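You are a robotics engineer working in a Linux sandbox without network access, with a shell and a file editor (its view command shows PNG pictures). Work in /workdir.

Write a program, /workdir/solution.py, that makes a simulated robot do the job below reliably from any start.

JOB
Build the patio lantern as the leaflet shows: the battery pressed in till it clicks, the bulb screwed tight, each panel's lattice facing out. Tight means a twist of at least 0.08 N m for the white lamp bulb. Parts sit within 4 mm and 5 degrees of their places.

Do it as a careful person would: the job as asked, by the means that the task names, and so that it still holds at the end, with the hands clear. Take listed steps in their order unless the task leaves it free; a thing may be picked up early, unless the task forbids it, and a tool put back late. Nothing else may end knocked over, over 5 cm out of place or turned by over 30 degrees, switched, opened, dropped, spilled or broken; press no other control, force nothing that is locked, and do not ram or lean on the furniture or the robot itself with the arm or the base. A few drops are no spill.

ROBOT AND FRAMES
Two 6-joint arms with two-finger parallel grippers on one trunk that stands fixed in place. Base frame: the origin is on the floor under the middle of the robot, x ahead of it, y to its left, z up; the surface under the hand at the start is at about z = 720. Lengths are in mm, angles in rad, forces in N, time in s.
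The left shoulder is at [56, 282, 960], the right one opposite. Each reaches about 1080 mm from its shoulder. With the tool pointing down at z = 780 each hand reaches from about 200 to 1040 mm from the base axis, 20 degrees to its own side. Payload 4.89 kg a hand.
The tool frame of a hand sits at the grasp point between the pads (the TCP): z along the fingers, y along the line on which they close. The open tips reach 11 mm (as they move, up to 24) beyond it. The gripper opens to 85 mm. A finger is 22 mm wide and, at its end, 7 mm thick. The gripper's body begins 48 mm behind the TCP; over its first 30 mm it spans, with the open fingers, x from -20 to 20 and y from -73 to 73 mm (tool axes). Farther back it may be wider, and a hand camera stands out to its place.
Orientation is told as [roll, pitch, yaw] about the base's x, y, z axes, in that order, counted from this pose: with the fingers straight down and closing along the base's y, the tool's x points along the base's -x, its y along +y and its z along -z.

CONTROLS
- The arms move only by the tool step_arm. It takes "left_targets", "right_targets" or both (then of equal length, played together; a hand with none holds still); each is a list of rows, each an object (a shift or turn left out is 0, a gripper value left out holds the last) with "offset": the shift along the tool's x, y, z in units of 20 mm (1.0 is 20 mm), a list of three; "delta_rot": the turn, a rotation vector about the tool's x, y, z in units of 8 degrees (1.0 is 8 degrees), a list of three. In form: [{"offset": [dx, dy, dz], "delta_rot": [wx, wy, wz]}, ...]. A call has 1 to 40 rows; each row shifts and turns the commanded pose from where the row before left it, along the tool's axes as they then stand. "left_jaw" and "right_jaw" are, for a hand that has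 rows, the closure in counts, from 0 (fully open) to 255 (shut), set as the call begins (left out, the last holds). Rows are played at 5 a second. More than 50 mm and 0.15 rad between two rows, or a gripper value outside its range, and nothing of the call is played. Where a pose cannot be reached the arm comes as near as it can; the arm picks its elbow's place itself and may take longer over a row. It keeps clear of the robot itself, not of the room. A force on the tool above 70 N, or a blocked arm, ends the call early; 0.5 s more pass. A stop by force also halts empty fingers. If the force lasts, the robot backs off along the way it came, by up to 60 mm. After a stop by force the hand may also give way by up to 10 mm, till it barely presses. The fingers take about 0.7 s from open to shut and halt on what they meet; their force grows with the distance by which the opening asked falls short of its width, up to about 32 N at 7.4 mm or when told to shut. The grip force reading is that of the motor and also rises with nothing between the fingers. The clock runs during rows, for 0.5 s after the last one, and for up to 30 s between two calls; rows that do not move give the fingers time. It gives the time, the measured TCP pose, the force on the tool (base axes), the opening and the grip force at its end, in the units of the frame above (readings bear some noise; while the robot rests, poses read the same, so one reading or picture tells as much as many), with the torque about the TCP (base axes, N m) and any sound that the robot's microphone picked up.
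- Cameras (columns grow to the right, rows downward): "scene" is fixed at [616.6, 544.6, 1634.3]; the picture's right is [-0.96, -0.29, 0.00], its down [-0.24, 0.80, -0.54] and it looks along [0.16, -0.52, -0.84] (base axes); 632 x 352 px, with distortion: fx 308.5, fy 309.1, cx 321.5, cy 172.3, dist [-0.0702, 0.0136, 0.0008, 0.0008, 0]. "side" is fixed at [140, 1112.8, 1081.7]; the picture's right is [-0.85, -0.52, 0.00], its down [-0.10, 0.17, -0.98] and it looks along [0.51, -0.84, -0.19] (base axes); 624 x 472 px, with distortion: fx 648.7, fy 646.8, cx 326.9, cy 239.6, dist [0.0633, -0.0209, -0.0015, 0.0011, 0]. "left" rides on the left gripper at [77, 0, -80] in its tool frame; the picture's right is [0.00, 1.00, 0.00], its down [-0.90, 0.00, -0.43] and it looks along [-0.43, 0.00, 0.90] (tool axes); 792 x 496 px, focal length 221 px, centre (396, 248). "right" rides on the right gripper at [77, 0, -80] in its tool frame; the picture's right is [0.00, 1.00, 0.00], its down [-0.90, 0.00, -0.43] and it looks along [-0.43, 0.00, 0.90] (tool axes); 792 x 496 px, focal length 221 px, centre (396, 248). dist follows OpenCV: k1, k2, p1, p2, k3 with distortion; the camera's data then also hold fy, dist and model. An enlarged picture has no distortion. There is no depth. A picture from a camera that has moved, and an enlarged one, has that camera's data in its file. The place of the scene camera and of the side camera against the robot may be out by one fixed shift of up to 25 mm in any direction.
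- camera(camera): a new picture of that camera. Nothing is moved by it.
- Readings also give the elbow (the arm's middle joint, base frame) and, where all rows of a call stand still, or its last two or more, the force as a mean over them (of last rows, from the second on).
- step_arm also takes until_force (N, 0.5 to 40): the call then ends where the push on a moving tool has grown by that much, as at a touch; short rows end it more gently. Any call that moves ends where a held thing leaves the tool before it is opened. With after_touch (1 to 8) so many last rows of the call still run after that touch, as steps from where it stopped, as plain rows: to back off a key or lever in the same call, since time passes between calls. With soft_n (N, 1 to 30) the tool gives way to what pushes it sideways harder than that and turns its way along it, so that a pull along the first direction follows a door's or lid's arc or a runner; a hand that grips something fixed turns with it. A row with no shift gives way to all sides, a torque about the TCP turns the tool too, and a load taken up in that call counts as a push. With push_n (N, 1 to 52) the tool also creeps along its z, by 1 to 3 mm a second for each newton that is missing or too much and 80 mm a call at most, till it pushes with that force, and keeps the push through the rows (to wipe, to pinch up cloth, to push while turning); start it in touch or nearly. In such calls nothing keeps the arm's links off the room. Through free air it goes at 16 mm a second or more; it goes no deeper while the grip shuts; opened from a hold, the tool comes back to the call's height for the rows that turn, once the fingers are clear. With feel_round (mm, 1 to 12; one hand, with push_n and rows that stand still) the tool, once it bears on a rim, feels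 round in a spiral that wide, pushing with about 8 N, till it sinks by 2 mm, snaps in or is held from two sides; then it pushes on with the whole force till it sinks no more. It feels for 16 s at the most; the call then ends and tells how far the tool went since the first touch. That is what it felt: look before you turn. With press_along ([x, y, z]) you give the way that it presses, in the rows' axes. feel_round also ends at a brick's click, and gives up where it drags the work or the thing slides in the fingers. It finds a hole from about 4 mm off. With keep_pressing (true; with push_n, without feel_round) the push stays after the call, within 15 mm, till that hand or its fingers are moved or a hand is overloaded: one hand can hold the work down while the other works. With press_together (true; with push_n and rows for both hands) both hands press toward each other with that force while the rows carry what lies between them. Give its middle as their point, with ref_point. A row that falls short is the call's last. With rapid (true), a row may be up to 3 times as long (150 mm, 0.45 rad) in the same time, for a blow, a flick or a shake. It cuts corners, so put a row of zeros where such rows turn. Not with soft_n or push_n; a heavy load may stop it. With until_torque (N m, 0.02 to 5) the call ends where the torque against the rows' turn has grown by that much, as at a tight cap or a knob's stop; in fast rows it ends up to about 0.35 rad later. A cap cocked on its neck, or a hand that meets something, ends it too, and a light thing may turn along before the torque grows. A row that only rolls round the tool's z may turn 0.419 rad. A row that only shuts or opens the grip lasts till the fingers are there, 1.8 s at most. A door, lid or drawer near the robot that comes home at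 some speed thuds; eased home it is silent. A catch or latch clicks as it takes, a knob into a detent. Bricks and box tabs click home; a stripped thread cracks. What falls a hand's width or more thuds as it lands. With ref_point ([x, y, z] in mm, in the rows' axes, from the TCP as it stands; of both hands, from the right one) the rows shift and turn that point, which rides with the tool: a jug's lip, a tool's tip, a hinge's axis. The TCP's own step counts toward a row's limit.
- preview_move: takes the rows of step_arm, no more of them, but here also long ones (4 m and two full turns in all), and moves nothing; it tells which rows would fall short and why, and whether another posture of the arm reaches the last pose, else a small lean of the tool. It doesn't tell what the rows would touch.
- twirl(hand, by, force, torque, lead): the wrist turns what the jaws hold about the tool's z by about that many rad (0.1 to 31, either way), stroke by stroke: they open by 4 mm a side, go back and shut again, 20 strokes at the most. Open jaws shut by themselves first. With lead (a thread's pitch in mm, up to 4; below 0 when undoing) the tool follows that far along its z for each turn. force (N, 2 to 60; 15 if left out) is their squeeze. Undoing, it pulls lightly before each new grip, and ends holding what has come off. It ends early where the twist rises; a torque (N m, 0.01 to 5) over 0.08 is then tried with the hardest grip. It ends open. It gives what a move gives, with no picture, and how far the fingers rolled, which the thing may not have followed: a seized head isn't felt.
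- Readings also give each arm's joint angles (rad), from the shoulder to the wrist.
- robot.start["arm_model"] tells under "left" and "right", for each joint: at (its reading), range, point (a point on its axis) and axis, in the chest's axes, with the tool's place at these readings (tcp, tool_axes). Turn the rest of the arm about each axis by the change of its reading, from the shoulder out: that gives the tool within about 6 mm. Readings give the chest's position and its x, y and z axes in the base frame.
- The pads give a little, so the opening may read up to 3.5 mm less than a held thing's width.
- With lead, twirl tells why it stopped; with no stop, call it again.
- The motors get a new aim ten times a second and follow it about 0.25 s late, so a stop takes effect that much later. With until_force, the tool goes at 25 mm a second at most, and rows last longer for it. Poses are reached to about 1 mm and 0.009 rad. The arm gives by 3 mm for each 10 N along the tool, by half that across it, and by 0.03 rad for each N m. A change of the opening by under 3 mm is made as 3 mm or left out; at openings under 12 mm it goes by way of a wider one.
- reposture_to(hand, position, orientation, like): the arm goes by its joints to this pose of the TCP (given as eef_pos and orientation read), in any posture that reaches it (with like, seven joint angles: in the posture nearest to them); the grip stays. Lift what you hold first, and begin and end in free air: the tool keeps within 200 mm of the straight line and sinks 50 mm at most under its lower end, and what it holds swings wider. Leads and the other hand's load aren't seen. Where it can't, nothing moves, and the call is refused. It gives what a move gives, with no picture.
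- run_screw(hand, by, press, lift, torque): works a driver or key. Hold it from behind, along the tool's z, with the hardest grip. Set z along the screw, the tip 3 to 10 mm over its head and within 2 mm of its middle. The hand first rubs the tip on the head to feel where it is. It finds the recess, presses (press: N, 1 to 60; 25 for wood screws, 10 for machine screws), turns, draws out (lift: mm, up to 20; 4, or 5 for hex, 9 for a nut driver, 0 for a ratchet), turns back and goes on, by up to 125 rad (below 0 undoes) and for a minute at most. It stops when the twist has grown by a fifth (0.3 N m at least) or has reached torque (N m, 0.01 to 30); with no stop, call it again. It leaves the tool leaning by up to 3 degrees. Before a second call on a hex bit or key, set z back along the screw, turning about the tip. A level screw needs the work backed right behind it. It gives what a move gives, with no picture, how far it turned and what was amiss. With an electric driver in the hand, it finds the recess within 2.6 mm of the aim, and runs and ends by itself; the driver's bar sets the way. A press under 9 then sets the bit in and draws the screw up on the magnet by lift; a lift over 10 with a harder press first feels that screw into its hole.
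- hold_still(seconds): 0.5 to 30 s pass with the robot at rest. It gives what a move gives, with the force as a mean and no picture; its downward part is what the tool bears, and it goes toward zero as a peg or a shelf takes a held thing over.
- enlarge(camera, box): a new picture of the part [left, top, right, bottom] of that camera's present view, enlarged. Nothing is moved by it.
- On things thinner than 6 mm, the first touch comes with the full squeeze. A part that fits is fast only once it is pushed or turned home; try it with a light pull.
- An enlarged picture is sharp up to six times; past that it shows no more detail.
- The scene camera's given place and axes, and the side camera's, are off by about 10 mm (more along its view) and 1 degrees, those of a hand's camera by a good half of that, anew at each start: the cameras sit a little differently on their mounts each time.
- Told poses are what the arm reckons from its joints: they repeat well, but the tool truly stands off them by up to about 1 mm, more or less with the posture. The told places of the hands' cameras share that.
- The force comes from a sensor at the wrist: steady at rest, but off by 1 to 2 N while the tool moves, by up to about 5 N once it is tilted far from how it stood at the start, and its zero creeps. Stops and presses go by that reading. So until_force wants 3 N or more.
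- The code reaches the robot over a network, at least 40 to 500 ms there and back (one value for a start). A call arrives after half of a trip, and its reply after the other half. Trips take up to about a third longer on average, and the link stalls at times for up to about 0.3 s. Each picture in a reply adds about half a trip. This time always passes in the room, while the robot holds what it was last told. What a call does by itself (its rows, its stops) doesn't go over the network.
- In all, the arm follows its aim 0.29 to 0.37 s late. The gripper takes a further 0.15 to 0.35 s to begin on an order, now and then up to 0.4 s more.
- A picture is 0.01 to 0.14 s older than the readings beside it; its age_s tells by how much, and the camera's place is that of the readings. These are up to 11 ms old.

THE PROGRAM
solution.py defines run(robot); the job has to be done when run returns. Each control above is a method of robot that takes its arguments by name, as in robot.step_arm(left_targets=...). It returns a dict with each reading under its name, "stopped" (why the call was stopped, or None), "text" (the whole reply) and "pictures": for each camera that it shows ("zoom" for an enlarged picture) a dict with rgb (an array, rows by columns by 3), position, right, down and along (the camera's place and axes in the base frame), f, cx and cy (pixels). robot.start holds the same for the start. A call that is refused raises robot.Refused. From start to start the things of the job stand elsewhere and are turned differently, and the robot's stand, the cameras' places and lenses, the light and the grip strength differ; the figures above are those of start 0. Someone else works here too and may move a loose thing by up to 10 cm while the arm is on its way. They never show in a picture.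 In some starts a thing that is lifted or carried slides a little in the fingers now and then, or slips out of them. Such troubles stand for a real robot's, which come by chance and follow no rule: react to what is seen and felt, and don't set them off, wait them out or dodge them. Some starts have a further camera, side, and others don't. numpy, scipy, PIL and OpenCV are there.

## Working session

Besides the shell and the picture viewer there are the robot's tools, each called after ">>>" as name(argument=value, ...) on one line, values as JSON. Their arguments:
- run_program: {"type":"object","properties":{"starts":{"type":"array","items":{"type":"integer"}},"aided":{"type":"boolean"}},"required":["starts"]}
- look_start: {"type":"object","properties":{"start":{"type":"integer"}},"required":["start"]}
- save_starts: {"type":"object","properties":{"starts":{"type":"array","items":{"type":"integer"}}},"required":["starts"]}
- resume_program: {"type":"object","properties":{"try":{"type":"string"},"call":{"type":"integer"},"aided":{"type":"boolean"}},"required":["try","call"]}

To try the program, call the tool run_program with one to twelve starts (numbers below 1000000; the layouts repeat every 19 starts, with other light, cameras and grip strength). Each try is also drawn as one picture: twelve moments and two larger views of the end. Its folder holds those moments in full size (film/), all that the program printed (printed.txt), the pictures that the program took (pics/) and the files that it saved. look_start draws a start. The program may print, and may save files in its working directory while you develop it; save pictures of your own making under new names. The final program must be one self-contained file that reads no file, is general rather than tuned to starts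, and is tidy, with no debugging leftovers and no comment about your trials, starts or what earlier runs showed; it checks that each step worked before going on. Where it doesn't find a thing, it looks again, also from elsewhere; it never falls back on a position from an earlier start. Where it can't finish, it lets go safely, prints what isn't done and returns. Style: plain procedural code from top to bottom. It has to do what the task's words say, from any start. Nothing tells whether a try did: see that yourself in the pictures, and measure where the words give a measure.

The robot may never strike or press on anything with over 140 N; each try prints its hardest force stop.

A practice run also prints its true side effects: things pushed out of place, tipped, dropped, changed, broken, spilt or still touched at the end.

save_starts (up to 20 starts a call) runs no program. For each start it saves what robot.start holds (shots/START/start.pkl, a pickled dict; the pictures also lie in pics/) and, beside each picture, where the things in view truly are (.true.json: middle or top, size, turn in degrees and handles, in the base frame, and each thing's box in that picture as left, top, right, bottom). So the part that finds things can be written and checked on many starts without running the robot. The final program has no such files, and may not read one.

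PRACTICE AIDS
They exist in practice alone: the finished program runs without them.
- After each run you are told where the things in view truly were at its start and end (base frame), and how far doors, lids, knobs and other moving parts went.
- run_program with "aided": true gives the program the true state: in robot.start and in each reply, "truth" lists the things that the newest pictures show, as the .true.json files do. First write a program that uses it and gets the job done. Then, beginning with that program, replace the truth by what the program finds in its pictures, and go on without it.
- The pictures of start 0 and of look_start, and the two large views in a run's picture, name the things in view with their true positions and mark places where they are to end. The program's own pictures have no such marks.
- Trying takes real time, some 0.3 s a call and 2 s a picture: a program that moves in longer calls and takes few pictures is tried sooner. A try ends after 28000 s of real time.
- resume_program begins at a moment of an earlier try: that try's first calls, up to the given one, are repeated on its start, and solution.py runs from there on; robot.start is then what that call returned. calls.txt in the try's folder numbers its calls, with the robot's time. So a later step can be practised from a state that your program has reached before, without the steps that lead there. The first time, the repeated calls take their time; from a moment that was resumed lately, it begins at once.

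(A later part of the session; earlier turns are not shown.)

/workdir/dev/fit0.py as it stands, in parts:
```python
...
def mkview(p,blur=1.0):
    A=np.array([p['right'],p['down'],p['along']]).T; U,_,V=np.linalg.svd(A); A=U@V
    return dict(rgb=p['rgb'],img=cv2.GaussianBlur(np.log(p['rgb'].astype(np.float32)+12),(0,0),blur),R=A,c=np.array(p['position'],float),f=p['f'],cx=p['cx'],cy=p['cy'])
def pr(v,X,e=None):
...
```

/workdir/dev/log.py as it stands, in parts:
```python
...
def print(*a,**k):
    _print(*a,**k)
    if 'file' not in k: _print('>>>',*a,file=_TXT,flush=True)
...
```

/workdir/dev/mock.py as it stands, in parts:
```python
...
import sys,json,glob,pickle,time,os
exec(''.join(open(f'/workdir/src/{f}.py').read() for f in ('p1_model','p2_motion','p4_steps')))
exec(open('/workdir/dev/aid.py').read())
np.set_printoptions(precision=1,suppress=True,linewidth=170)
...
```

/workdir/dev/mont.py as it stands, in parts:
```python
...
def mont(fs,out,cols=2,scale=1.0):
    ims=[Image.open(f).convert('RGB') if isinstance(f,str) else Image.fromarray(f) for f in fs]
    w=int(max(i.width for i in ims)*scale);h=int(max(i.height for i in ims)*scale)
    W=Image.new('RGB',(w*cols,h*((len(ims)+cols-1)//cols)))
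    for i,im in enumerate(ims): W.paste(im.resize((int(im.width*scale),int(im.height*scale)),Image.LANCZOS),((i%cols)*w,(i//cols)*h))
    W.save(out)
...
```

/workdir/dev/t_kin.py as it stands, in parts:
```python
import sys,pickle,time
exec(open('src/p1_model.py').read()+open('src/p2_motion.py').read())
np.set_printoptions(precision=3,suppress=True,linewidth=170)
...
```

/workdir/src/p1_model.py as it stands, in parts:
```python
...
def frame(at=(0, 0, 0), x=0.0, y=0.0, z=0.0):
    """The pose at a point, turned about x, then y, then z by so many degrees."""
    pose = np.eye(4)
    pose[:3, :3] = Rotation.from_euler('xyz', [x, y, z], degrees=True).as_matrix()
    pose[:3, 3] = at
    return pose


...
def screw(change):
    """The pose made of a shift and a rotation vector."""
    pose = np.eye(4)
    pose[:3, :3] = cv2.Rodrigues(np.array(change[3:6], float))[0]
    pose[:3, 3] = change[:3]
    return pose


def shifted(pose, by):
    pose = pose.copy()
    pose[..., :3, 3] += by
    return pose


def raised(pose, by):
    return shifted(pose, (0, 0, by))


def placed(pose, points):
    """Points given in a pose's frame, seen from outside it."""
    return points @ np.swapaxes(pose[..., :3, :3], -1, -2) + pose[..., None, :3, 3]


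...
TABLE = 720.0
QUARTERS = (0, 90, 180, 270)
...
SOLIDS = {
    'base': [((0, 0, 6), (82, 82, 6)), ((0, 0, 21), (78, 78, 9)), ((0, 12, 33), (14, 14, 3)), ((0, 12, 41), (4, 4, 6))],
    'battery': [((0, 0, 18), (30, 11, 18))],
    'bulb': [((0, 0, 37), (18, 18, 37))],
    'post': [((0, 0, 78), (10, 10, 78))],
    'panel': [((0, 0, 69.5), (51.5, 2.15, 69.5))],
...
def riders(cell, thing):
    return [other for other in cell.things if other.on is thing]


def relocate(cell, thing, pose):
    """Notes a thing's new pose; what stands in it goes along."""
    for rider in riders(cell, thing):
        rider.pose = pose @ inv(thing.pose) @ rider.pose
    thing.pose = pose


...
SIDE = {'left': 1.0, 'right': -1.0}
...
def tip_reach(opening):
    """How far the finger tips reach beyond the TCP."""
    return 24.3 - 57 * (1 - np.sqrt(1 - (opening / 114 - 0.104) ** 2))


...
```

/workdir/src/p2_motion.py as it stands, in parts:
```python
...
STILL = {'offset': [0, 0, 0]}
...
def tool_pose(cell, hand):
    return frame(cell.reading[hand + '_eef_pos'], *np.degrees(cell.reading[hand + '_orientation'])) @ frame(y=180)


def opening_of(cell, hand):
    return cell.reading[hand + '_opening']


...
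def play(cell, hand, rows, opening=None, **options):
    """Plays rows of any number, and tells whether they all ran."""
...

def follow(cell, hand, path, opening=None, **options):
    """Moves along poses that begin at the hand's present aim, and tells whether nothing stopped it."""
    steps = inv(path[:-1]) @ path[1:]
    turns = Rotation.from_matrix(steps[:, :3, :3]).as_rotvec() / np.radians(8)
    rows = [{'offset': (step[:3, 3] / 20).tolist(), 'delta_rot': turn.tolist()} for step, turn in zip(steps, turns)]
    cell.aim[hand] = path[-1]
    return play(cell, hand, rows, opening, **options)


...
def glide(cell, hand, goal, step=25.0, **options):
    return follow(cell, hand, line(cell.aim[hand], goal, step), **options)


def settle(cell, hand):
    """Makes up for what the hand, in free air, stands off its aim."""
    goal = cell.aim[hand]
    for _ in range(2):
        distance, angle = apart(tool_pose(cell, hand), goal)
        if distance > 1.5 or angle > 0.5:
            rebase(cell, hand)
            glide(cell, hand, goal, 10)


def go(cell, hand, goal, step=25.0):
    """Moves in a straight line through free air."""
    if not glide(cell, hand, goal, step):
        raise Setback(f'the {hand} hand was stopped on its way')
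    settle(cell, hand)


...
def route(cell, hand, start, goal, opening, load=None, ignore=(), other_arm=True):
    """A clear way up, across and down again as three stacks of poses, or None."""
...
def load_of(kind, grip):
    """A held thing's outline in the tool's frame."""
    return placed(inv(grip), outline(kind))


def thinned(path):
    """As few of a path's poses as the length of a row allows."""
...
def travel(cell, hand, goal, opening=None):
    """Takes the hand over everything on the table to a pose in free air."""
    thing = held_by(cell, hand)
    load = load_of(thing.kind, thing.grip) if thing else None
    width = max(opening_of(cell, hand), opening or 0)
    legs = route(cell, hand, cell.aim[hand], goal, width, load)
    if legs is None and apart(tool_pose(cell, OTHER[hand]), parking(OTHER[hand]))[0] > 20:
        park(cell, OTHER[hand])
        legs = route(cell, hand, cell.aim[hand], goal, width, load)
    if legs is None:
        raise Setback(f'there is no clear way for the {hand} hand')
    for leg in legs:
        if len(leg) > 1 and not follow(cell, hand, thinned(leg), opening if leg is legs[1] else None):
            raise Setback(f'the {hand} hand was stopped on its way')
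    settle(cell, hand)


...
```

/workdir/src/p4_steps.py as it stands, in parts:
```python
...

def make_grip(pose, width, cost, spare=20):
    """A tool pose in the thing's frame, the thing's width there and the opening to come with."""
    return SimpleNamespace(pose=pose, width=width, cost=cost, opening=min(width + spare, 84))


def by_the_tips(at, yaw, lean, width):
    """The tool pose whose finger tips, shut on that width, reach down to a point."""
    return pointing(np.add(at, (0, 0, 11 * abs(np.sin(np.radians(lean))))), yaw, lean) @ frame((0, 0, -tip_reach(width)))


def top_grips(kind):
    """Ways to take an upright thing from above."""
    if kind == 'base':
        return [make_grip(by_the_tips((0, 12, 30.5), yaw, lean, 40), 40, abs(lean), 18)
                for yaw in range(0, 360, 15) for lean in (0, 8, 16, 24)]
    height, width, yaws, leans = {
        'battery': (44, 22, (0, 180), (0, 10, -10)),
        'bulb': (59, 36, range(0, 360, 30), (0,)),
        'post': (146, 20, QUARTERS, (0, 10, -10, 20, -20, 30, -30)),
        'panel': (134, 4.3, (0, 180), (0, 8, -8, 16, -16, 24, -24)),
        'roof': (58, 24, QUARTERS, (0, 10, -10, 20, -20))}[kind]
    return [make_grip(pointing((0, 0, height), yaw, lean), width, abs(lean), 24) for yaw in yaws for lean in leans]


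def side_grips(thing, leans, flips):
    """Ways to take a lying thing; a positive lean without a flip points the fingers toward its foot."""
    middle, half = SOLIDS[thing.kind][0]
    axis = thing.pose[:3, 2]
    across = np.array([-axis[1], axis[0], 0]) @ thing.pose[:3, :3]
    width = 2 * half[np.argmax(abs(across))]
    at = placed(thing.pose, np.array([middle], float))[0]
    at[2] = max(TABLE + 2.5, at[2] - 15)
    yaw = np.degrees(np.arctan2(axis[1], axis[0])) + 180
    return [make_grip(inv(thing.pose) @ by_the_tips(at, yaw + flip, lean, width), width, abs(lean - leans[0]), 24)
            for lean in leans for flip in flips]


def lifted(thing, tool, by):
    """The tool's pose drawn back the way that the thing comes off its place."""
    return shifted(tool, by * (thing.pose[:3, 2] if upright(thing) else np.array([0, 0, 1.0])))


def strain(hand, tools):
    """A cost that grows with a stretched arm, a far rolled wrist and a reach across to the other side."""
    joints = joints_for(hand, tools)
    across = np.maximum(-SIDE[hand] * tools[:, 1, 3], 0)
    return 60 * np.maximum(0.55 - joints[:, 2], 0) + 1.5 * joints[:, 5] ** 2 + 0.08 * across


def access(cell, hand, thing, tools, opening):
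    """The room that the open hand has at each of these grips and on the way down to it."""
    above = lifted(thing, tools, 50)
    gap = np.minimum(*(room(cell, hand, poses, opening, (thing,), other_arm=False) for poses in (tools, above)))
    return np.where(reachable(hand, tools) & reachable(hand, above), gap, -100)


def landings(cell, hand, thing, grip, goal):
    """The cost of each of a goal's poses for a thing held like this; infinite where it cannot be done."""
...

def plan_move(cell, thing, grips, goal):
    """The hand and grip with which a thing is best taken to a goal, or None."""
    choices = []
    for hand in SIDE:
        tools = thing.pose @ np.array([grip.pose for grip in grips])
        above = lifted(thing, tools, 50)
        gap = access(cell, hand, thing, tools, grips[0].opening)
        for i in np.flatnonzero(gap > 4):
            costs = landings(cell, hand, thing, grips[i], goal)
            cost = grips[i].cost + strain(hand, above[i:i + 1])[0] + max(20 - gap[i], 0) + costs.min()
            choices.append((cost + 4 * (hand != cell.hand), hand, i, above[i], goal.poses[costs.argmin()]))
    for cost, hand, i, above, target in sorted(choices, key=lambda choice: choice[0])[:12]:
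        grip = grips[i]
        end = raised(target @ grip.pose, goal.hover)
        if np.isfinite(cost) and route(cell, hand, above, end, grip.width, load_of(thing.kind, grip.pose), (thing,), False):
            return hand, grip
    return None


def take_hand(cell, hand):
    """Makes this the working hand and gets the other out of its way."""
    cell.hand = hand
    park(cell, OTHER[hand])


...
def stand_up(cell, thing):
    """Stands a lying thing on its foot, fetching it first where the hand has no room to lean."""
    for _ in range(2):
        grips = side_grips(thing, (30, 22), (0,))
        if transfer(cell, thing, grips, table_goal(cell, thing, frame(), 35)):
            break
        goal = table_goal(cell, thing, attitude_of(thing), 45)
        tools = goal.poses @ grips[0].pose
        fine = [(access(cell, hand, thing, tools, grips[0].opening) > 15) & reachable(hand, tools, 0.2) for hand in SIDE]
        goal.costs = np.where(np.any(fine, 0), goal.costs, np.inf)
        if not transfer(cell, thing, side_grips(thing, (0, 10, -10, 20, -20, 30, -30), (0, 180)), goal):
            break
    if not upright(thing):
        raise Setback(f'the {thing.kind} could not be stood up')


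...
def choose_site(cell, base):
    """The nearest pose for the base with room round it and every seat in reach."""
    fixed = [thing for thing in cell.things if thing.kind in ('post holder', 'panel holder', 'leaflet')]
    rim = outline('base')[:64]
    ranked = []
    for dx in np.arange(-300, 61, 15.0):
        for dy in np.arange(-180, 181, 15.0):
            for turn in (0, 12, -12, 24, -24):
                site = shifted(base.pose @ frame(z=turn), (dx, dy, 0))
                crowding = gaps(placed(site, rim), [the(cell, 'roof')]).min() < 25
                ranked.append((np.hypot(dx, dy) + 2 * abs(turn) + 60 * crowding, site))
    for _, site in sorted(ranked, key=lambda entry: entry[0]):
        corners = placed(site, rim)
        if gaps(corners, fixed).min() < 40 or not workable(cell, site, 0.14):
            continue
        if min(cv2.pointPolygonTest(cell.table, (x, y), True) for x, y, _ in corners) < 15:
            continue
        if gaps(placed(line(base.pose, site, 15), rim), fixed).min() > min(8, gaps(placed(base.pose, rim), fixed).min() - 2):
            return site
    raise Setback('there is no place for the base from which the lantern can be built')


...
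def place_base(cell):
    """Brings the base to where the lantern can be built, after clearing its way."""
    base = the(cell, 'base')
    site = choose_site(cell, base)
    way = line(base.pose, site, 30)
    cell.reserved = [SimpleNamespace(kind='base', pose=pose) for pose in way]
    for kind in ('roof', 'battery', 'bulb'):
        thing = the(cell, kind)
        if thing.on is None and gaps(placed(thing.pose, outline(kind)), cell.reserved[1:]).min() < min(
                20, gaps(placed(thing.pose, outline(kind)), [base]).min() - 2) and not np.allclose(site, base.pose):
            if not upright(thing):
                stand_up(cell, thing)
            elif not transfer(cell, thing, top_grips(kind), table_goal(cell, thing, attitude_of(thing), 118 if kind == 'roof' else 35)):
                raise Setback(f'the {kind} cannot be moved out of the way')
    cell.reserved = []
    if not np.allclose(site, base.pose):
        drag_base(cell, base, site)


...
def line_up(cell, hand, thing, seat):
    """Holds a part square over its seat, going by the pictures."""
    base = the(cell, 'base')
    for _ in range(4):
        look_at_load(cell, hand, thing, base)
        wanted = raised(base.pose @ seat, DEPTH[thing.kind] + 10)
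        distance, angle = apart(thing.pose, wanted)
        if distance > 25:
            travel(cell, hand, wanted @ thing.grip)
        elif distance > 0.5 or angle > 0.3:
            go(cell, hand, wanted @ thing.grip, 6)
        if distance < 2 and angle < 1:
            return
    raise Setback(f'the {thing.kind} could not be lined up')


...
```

View /workdir/tmp/m.png

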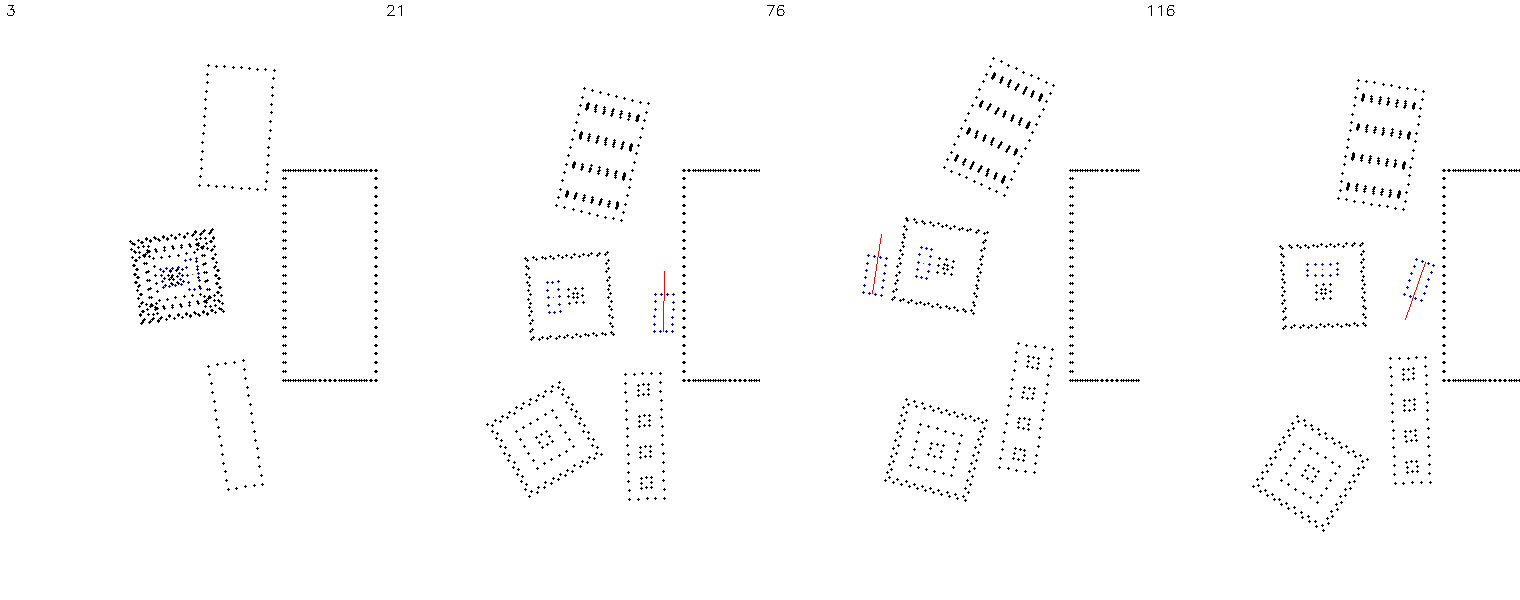

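```bash
cd /workdir && python3 - <<'E'
s=open('src/p4_steps.py').read()
a=s.index('def side_grips('); b=s.index('def lifted(')
s=s[:a]+'''def side_grips(thing, leans, turns):
    """Ways to take a lying thing; without a turn, a positive lean points the fingers toward its foot."""
    middle, half = SOLIDS[thing.kind][0]
    at = placed(thing.pose, np.array([middle], float))[0]
    at[2] = max(TABLE + 2.5, at[2] - 15)
    grips = []
    for turn in turns:
        yaw = np.degrees(np.arctan2(thing.pose[1, 2], thing.pose[0, 2])) + 180 + turn
        width = 2 * half[np.argmax(abs(frame(z=yaw)[:3, 1] @ thing.pose[:3, :3]))]
        grips += [make_grip(inv(thing.pose) @ by_the_tips(at, yaw, lean, width), width, abs(lean - leans[0]) + 40 * (width > 65))
                  for lean in leans if width < 76]
    return grips


'''+s[b:]
s=s.replace("def make_grip(pose, width, cost, spare=20):","def make_grip(pose, width, cost, spare=24):").replace("width, abs(lean), 24) for yaw in yaws","width, abs(lean)) for yaw in yaws")
a=s.index('def plan_move('); b=s.index('def take_hand(')
s=s[:a]+'''def plan_move(cell, thing, grips, goal):
    """The hand and grip with which a thing is best taken to a goal, or None."""
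    choices = []
    for hand in SIDE:
        for grip in grips:
            gap = access(cell, hand, thing, thing.pose @ grip.pose[None], grip.opening)[0]
            if gap > 4:
                above = lifted(thing, thing.pose @ grip.pose, 50)
                costs = landings(cell, hand, thing, grip, goal) + grip.cost + strain(hand, above[None])
                costs += max(20 - gap, 0) + 4 * (hand != cell.hand)
                choices += [(costs[i], hand, grip, above, goal.poses[i]) for i in np.argsort(costs)[:3] if costs[i] < np.inf]
    for _, hand, grip, above, target in sorted(choices, key=lambda choice: choice[0])[:30]:
        end = raised(target @ grip.pose, goal.hover)
        if route(cell, hand, above, end, grip.width, load_of(thing.kind, grip.pose), (thing,), False):
            return hand, grip
    return None


'''+s[b:]
s=s.replace("side_grips(thing, (0, 10, -10, 20, -20, 30, -30), (0, 180))","side_grips(thing, (0, 12, -12, 24, -24, -36, -48), QUARTERS)")
s=s.replace("""< min(
                20, gaps""","""< min(
                35, gaps""")
open('src/p4_steps.py','w').write(s)
s=open('src/p2_motion.py').read()
s=s.replace('''def follow(cell, hand, path, opening=None, **options):''','''def follow(cell, hand, path, opening=None, rest=0, **options):''').replace("return play(cell, hand, rows, opening, **options)","return play(cell, hand, rows + [STILL] * rest, opening, **options)")
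s=s.replace("if not glide(cell, hand, goal, step):","if not glide(cell, hand, goal, step, rest=1):").replace("glide(cell, hand, goal, 10)\n","glide(cell, hand, goal, 10, rest=1)\n")
s=s.replace("""    for leg in legs:
        if len(leg) > 1 and not follow(cell, hand, thinned(leg), opening if leg is legs[1] else None):
""","""    for leg, jaws, rest in zip(legs, (None, opening, None), (0, 1, 2)):
        if len(leg) > 1 and not follow(cell, hand, thinned(leg), jaws, rest):
""")
open('src/p2_motion.py','w').write(s)
E
(python3 dev/mock.py 0 120 2>&1 | uniq | cut -c1-170 > tmp/mock.txt &)
cat > src/p3_vision.py <<'E'

# ---------------------------------------------------------------- the edges that things show

def edge(a, b):
    """Points along a straight edge, each followed by the edge's direction."""
    a, b = np.array(a, float), np.array(b, float)
    count = max(2, int(round(norm(b - a) ** 0.7 / 1.8)))
    along = (np.arange(count)[:, None] + 0.75) / (count + 0.5)
    return np.c_[a + (b - a) * along, np.tile((b - a) / norm(b - a), (count, 1))]


def corners_of(half_x, half_y, z, x=0.0, y=0.0):
    return [(x + i * half_x, y + j * half_y, z) for i, j in ((1, 1), (-1, 1), (-1, -1), (1, -1))]


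def loop(corners):
    return np.vstack([edge(a, b) for a, b in zip(corners, corners[1:] + corners[:1])])


def struts(lower, upper):
    return np.vstack([edge(a, b) for a, b in zip(lower, upper)])


def block(half_x, half_y, bottom, top):
    lower, upper = corners_of(half_x, half_y, bottom), corners_of(half_x, half_y, top)
    return np.vstack([loop(lower), loop(upper), struts(lower, upper)])


def circle(radius, z, y=0.0, count=20):
    cos, sin = np.cos(np.arange(count) * 2 * np.pi / count), np.sin(np.arange(count) * 2 * np.pi / count)
    return np.c_[radius * cos, y + radius * sin, np.full(count, z), -sin, cos, np.zeros(count)]


def carried(pose, edges):
    return np.c_[placed(pose, edges[:, :3]), edges[:, 3:] @ pose[:3, :3].T]


def post_end(z):
    """The outline of a post's end, with a groove in each side."""
    side = [((10, -10, z), (10, -2.8, z)), ((10, 2.8, z), (10, 10, z)), ((6, -2.8, z), (6, 2.8, z))]
    return np.vstack([carried(frame(z=turn), edge(a, b)) for turn in QUARTERS for a, b in side])


EDGES = {
    'base': np.vstack([loop(corners_of(78, 78, 30)), loop(corners_of(32.3, 13.3, 30, 0, -32)), circle(20, 36, 12)]
                      + [loop(corners_of(12.3, 12.3, 30, x, y)) for x in (-58, 58) for y in (-58, 58)]),
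    'battery': block(30, 11, 0, 36),
    'post': np.vstack([post_end(0), post_end(156), struts(corners_of(10, 10, 0), corners_of(10, 10, 156))]),
    'panel': block(51.5, 2.15, 0, 139),
    'roof': np.vstack([loop(corners_of(83, 83, 14)), block(12, 12, 32, 56)]),
    'post holder': np.vstack([loop(corners_of(35, 125, 34)), loop(corners_of(35, 125, 0))]),
    'panel holder': np.vstack([loop(corners_of(66, 120, 28)), loop(corners_of(66, 120, 0))]),
}


def bulb_edges(eye):
    """The bulb's contour as seen from a point in its own frame."""
    facing = frame(z=np.degrees(np.arctan2(eye[1], eye[0])))
    distance = max(np.hypot(eye[0], eye[1]), 1e-6)
    sides = []
    for radius, bottom, top in ((17, 0, 14), (18, 14, 56)):
        if distance > radius:
            x, y = radius ** 2 / distance, radius * np.sqrt(1 - (radius / distance) ** 2)
            sides += [edge((x, side * y, bottom), (x, side * y, top)) for side in (1, -1)]
    foot = circle(17, 0, count=24)
    foot = foot[(foot[:, 0] * distance > 17 ** 2) | (eye[2] < 0)]
    away = np.hypot(distance, eye[2] - 56)
    towards = frame((0, 0, 56), y=np.degrees(np.arctan2(distance, eye[2] - 56)))
    dome = carried(towards, circle(18 * np.sqrt(1 - (18 / away) ** 2), 18 ** 2 / away, count=32))
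    return carried(facing, np.vstack(sides + [foot, dome[dome[:, 2] >= 56]]))


def hand_boxes(opening):
    """The gripper as boxes in the tool's frame, for what it hides."""
    tip, half = tip_reach(opening), opening / 2
    boxes = [((0, 0, -64), (20, 30 + half / 2, 18)), ((0, 0, -190), (36, 40, 105))]
    for side in (1, -1):
        boxes += [((0, side * (half + 4), tip - 19), (12, 4.5, 20)), ((0, side * (half + 14), tip - 44), (15, 14, 26))]
    return boxes


def unhidden(cell, eye, points, skip=None):
    """Which points the eye sees past the things and the hands."""
    solids = [(thing.pose, SOLIDS[thing.kind]) for thing in cell.things
              if thing.on != 'lost' and thing is not skip and thing.kind != 'leaflet']
    solids += [(tool_pose(cell, hand), hand_boxes(opening_of(cell, hand))) for hand in SIDE]
    seen = np.ones(len(points), bool)
    for pose, boxes in solids:
        start = (points - pose[:3, 3]) @ pose[:3, :3]
        way = (eye - points) @ pose[:3, :3] + 1e-9
        for middle, half in boxes:
            a, b = [(middle - start + side * (np.array(half) - 0.3)) / way for side in (-1, 1)]
            seen &= np.maximum(np.minimum(a, b).max(1), 0) > np.minimum(np.maximum(a, b).min(1), 1)
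    return seen


def edges_seen(cell, view, thing, with_riders=True):
    """The edges of a thing, and of what stands in it, that a view should show."""
    eye = view.pose[:3, 3]
    parts = []
    for part in [thing] + (riders(cell, thing) if with_riders else []):
        if part.kind == 'bulb':
            edges = carried(part.pose, bulb_edges(placed(inv(part.pose), eye[None])[0]))
        else:
            edges = carried(part.pose, EDGES[part.kind])
        parts.append(edges[unhidden(cell, eye, edges[:, :3], part if part.kind == 'bulb' else None)])
    edges = np.vstack(parts)
    rays = edges[:, :3] - eye
    crossing = norm(np.cross(rays, edges[:, 3:]), axis=1) > 0.08 * norm(rays, axis=1)
    return edges[crossing & in_picture(view, edges[:, :3])]


# ---------------------------------------------------------------- pictures

WIDTH, HEIGHT, FOCAL = 792, 496, 221.1
MOUNT = frame((77, 0, -80), y=-25.5) @ frame(z=90)


def pixels(view, points):
    local = (points - view.pose[:3, 3]) @ view.pose[:3, :3]
    return view.centre + view.focal * local[..., :2] / np.maximum(local[..., 2:], 1e-3)


def in_picture(view, points):
    at = pixels(view, points)
    return np.all((at > 5) & (at < np.array(view.rgb.shape[1::-1]) - 5), -1)


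def sample(image, at):
    at = (at - 0.5).astype(np.float32)
    return cv2.remap(image, at[..., 0], at[..., 1], cv2.INTER_LINEAR)


def view_from(cell, hand, picture):
    pose = np.eye(4)
    pose[:3, :3] = Rotation.from_matrix(np.array([picture['right'], picture['down'], picture['along']]).T).as_matrix()
    pose[:3, 3] = picture['position']
    rgb = cv2.GaussianBlur(np.asarray(picture['rgb'], np.float32), (0, 0), 0.8)
    return SimpleNamespace(hand=hand, rgb=rgb, pose=pose @ cell.mount_error[hand], focal=picture['f'],
                           centre=np.array([picture['cx'], picture['cy']]), field=None)


def picture_of(cell, hand, points, margin=15):
    """A hand's picture, enlarged to just hold these points and so many mm round them."""
    pose = tool_pose(cell, hand) @ MOUNT @ cell.mount_error[hand]
    whole = np.array([WIDTH, HEIGHT])
    camera = SimpleNamespace(pose=pose, focal=FOCAL, centre=whole / 2)
    spread = margin * np.vstack([np.eye(3), -np.eye(3)])
    at = np.clip(pixels(camera, (points[:, None] + spread).reshape(-1, 3)), 0, whole)
    size = whole * np.clip((np.ptp(at, axis=0) / whole).max(), 1 / 6, 1)
    corner = np.clip((at.min(0) + at.max(0) - size) / 2, 0, whole - size)
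    box = [int(value) for value in np.r_[corner, corner + size]]
    return view_from(cell, hand, cell.robot.enlarge(camera=hand, box=box)['pictures']['zoom'])


def edge_field(view):
    """For each pixel, how plainly an edge runs there, as the cosine and sine of its doubled angle."""
    if view.field is None:
        light = view.rgb.mean(2, keepdims=True) + 25
        gx, gy = [cv2.Sobel(view.rgb, cv2.CV_32F, *order, scale=1 / 8) / light for order in ((1, 0), (0, 1))]
        doubled = np.dstack([(gy * gy - gx * gx).sum(2), -2 * (gx * gy).sum(2)])
        view.field = doubled / (norm(doubled, axis=2, keepdims=True) + 0.05 ** 2)
    return view.field


# ---------------------------------------------------------------- fitting things to pictures

def scores(view, edges, turns, shifts, blur):
    """How well edges lie on the picture's, for each turn (a pose) followed by each shift; blur is in mm."""
    total = np.zeros((len(turns), len(shifts)), np.float32)
    if len(edges):
        depth = norm(edges[:, :3].mean(0) + shifts.mean(0) - view.pose[:3, 3])
        sigma = max(1.0, blur * view.focal / depth)
        field = cv2.GaussianBlur(edge_field(view), (0, 0), sigma) * max(1.0, sigma / 1.5)
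        moves = (shifts @ view.pose[:3, :3]).astype(np.float32)
        for i, turn in enumerate(turns):
            local = carried(inv(view.pose) @ turn, edges).astype(np.float32)
            x, y, z = [local[:, k] + moves[:, k:k + 1] for k in range(3)]
            x, y = x / z, y / z
            dx, dy = local[:, 3] - x * local[:, 5], local[:, 4] - y * local[:, 5]
            u, v = [float(view.focal) * value + float(centre) - 0.5 for value, centre in zip((x, y), view.centre)]
            found = cv2.remap(field, u, v, cv2.INTER_LINEAR)
            total[i] = ((found[..., 0] * (dx * dx - dy * dy) + found[..., 1] * 2 * dx * dy) / (dx * dx + dy * dy + 1e-6)).sum(1)
    return total


def grid(*ranges):
    return np.stack(np.meshgrid(*ranges, indexing='ij'), -1).reshape(-1, len(ranges))


def steps(reach, step):
    return np.arange(-reach, reach + step / 2, step)


def middle_of(thing):
    return placed(thing.pose, np.array([SOLIDS[thing.kind][0][0]], float))[0]


def nudge(cell, views, thing, pivot, turns, shifts, blur=1.3):
    """Moves a thing's pose to the best of some turns and shifts, given in the pivot's frame."""
    turns, shifts = [pivot @ turn @ inv(pivot) for turn in turns], shifts @ pivot[:3, :3].T
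    total = sum(scores(view, edges_seen(cell, view, thing), turns, shifts, blur) for view in views)
    i, j = np.unravel_index(np.argmax(total), total.shape)
    relocate(cell, thing, shifted(turns[i] @ thing.pose, shifts[j]))


def match_edges(view, edges, reach):
    """For each edge point: the direction across it, how far that way the picture's edge lies, and mm per pixel."""
    points = edges[:, :3]
    across = np.cross(points - view.pose[:3, 3], edges[:, 3:])
    across /= norm(across, axis=1, keepdims=True)
    at = pixels(view, points)
    along = pixels(view, points + edges[:, 3:]) - at
    along /= norm(along, axis=1, keepdims=True)
    normal = np.c_[-along[:, 1], along[:, 0]]
    scale = 1 / ((pixels(view, points + across) - at) * normal).sum(1)
    offsets = steps(16, 0.5)
    line_at = at[:, None] + offsets[:, None] * normal[:, None]
    profile = np.mean([sample(view.rgb, line_at + k * along[:, None]) for k in (-3, -1.5, 0, 1.5, 3)], 0)
    slope = norm(profile[:, 2:] - profile[:, :-2], axis=2)
    before, here, after = slope[:, :-2], slope[:, 1:-1], slope[:, 2:]
    contrast = here / (profile[:, 2:-2].mean(2) + 25)
    nearness = offsets[2:-2] / np.maximum(reach / abs(scale), 2)[:, None]
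    merit = np.sqrt(contrast) * np.exp(-1.5 * nearness ** 2)
    merit *= (here > before) & (here >= after) & (contrast > 0.03) & (abs(nearness) < 1.3)
    best = np.arange(len(points)), merit.argmax(1)
    between = 0.25 * (before[best] - after[best]) / np.minimum(before[best] - 2 * here[best] + after[best], -1e-6)
    return across, np.where(merit[best] > 0, (offsets[2:-2][best[1]] + between) * scale, np.nan), abs(scale)


def refine(cell, views, movers):
    """Fits poses to the pictures' edges. A mover is a thing, a pivot, and its doubt in mm and degrees about that.

    All views but the first may give a little, as the two arms do not quite agree on where they are.
    """
    views = views[:1] + [SimpleNamespace(**vars(view)) for view in views[1:]]
    things = [mover[0] for mover in movers]
    movers = movers + [(view, view.pose, (1, 1, 1, 0.2, 0.2, 0.1)) for view in views[1:]]
    doubt = np.concatenate([np.r_[spread[:3], np.radians(spread[3:])] for _, _, spread in movers])
    moved = np.zeros(len(doubt))
    for reach in (2.5, 2.0, 1.5, 1.0, 0.8):
        slopes, misses = [np.zeros((0, len(doubt)))], [np.zeros(0)]
        for view in views:
            for thing in things:
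                edges = edges_seen(cell, view, thing)
                if len(edges):
                    across, miss, scale = match_edges(view, edges, reach)
                    blocks = [((mover is thing) - (mover is view)) * np.c_[
                        across @ pivot[:3, :3], np.cross(edges[:, :3] - pivot[:3, 3], across) @ pivot[:3, :3]]
                        for mover, pivot, _ in movers]
                    noise, found = 0.2 + 0.6 * scale, np.isfinite(miss)
                    slopes.append((np.hstack(blocks) * doubt / noise[:, None])[found])
                    misses.append((miss / noise)[found])
        slopes, misses, step = np.vstack(slopes), np.concatenate(misses), np.zeros(len(doubt))
        for _ in range(6):
            weights = 0.3 / (1 + ((misses - slopes @ step) / reach) ** 2) ** 2
            step = np.linalg.solve((slopes.T * weights) @ slopes + np.eye(len(doubt)), (slopes.T * weights) @ misses - moved)
        moved += step
        for (mover, pivot, _), change in zip(movers, (step * doubt).reshape(-1, 6)):
            relocate(cell, mover, pivot @ screw(change) @ inv(pivot) @ mover.pose)
    return [agreement(cell, views, thing) for thing in things]


def agreement(cell, views, thing):
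    """The share of a thing's edges that the pictures show where they should be."""
    hits = count = 0
    for view in views:
        edges = edges_seen(cell, view, thing)
        if len(edges):
            _, miss, scale = match_edges(view, edges, 0.8)
            hits, count = hits + np.sum(abs(miss) < 0.4 + 0.8 * scale), count + len(edges)
    return hits / max(count, 25)

E
cat > dev/vu.py <<'E'
# offline vision helpers
import sys,pickle,glob,time,json,copy
from PIL import Image
exec(''.join(open(f'/workdir/src/{f}.py').read() for f in ('p1_model','p2_motion','p3_vision')))
np.set_printoptions(precision=2,suppress=True,linewidth=170)
def overlay(cell,view,things,reach=.8):
    im=np.clip(view.rgb,0,255).astype(np.uint8).copy()
    for t in things:
        e=edges_seen(cell,view,t)
        if not len(e): continue
        _,m,sc=match_edges(view,e,reach)
        for q,mm,s in zip(pixels(view,e[:,:3]),m,sc): cv2.circle(im,(int((q[0]-.5)*8),int((q[1]-.5)*8)),9,(0,255,0) if abs(mm)<.4+.8*s else (255,0,0),-1,cv2.LINE_AA,3)
    return im
def show(ims,cols=2,scale=1.):
    sys.path.insert(0,'/workdir/dev'); from mont import mont; mont(ims,'/workdir/tmp/m.png',cols,scale)
E
python3 - <<'E'
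exec(open('/workdir/dev/vu.py').read())
print(MOUNT,{k:len(v) for k,v in EDGES.items()})
E
sleep 100; cat tmp/mock.txt
```

```text
[[  0.    -0.9   -0.43  77.  ]
 [  1.     0.     0.     0.  ]
 [  0.    -0.43   0.9  -80.  ]
 [  0.     0.     0.     1.  ]] {'base': 208, 'battery': 88, 'post': 124, 'panel': 136, 'roof': 140, 'post holder': 152, 'panel holder': 172}
```

```bash
cd /workdir && ls -la . src dev tmp | head -120 && cat tmp/mock.txt | tail -30; ps aux | grep mock | head
```

```text
.:
total 84
drwxr-xr-x  9 agent agent  4096 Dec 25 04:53 .
drwxr-xr-x 22 root  root   4096 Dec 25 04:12 ..
drwxr-xr-x  2 agent agent  4096 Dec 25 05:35 dev
drwxr-xr-x  2 agent agent  4096 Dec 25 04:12 pics
drwxr-xr-x 31 agent agent  4096 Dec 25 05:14 runs
drwxr-xr-x 21 agent agent  4096 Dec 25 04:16 shots
-rw-r--r--  1 agent agent 43192 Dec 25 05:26 solution.py
drwxr-xr-x  2 agent agent  4096 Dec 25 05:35 src
drwxr-xr-x  3 agent agent  4096 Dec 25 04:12 start0
drwxr-xr-x  2 agent agent  4096 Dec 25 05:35 tmp

dev:
total 80
drwxr-xr-x 2 agent agent 4096 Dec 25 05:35 .
drwxr-xr-x 9 agent agent 4096 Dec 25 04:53 ..
-rw-r--r-- 1 agent agent 3403 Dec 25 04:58 aid.py
-rw-r--r-- 1 agent agent 1088 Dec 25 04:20 e1.py
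-rw-r--r-- 1 agent agent  975 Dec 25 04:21 e2.py
-rw-r--r-- 1 agent agent 2987 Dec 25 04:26 e3.py
-rw-r--r-- 1 agent agent 2803 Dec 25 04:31 e4.py
-rw-r--r-- 1 agent agent 1656 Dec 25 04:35 e5.py
-rw-r--r-- 1 agent agent  237 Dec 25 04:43 e6.py
-rw-r--r-- 1 agent agent 3111 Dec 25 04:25 fit0.py
-rw-r--r-- 1 agent agent 2426 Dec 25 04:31 kin.py
-rw-r--r-- 1 agent agent 3225 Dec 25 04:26 lib0.py
-rw-r--r-- 1 agent agent 2934 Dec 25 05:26 log.py
-rw-r--r-- 1 agent agent 4419 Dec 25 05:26 mock.py
-rw-r--r-- 1 agent agent  562 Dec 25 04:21 mont.py
-rw-r--r-- 1 agent agent  695 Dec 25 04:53 t_kin.py
-rw-r--r-- 1 agent agent  830 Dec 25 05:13 troubles.py
-rw-r--r-- 1 agent agent 1211 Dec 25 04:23 u.py
-rw-r--r-- 1 agent agent  783 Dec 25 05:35 vu.py

src:
total 64
drwxr-xr-x 2 agent agent  4096 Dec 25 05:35 .
drwxr-xr-x 9 agent agent  4096 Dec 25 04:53 ..
-rw-r--r-- 1 agent agent 11159 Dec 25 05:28 p1_model.py
-rw-r--r-- 1 agent agent  6241 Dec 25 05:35 p2_motion.py
-rw-r--r-- 1 agent agent 13329 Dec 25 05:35 p3_vision.py
-rw-r--r-- 1 agent agent 19858 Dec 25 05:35 p4_steps.py

tmp:
total 2876
drwxr-xr-x 2 agent agent    4096 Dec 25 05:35 .
drwxr-xr-x 9 agent agent    4096 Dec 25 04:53 ..
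-rw-r--r-- 1 agent agent    2381 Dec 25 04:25 b1.py
-rw-r--r-- 1 agent agent     856 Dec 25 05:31 dr.py
-rw-r--r-- 1 agent agent     618 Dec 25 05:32 dv.py
-rw-r--r-- 1 agent agent     970 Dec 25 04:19 k.py
-rw-r--r-- 1 agent agent   26064 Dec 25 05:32 m.png
-rw-r--r-- 1 agent agent       0 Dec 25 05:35 mock.txt
-rw-r--r-- 1 agent agent 2885805 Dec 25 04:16 scenes.png
-rw-r--r-- 1 agent agent     650 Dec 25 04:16 tt.py
agent     2586  0.0  0.0   4320  2676 ?        S    05:37   0:00 grep mock
```

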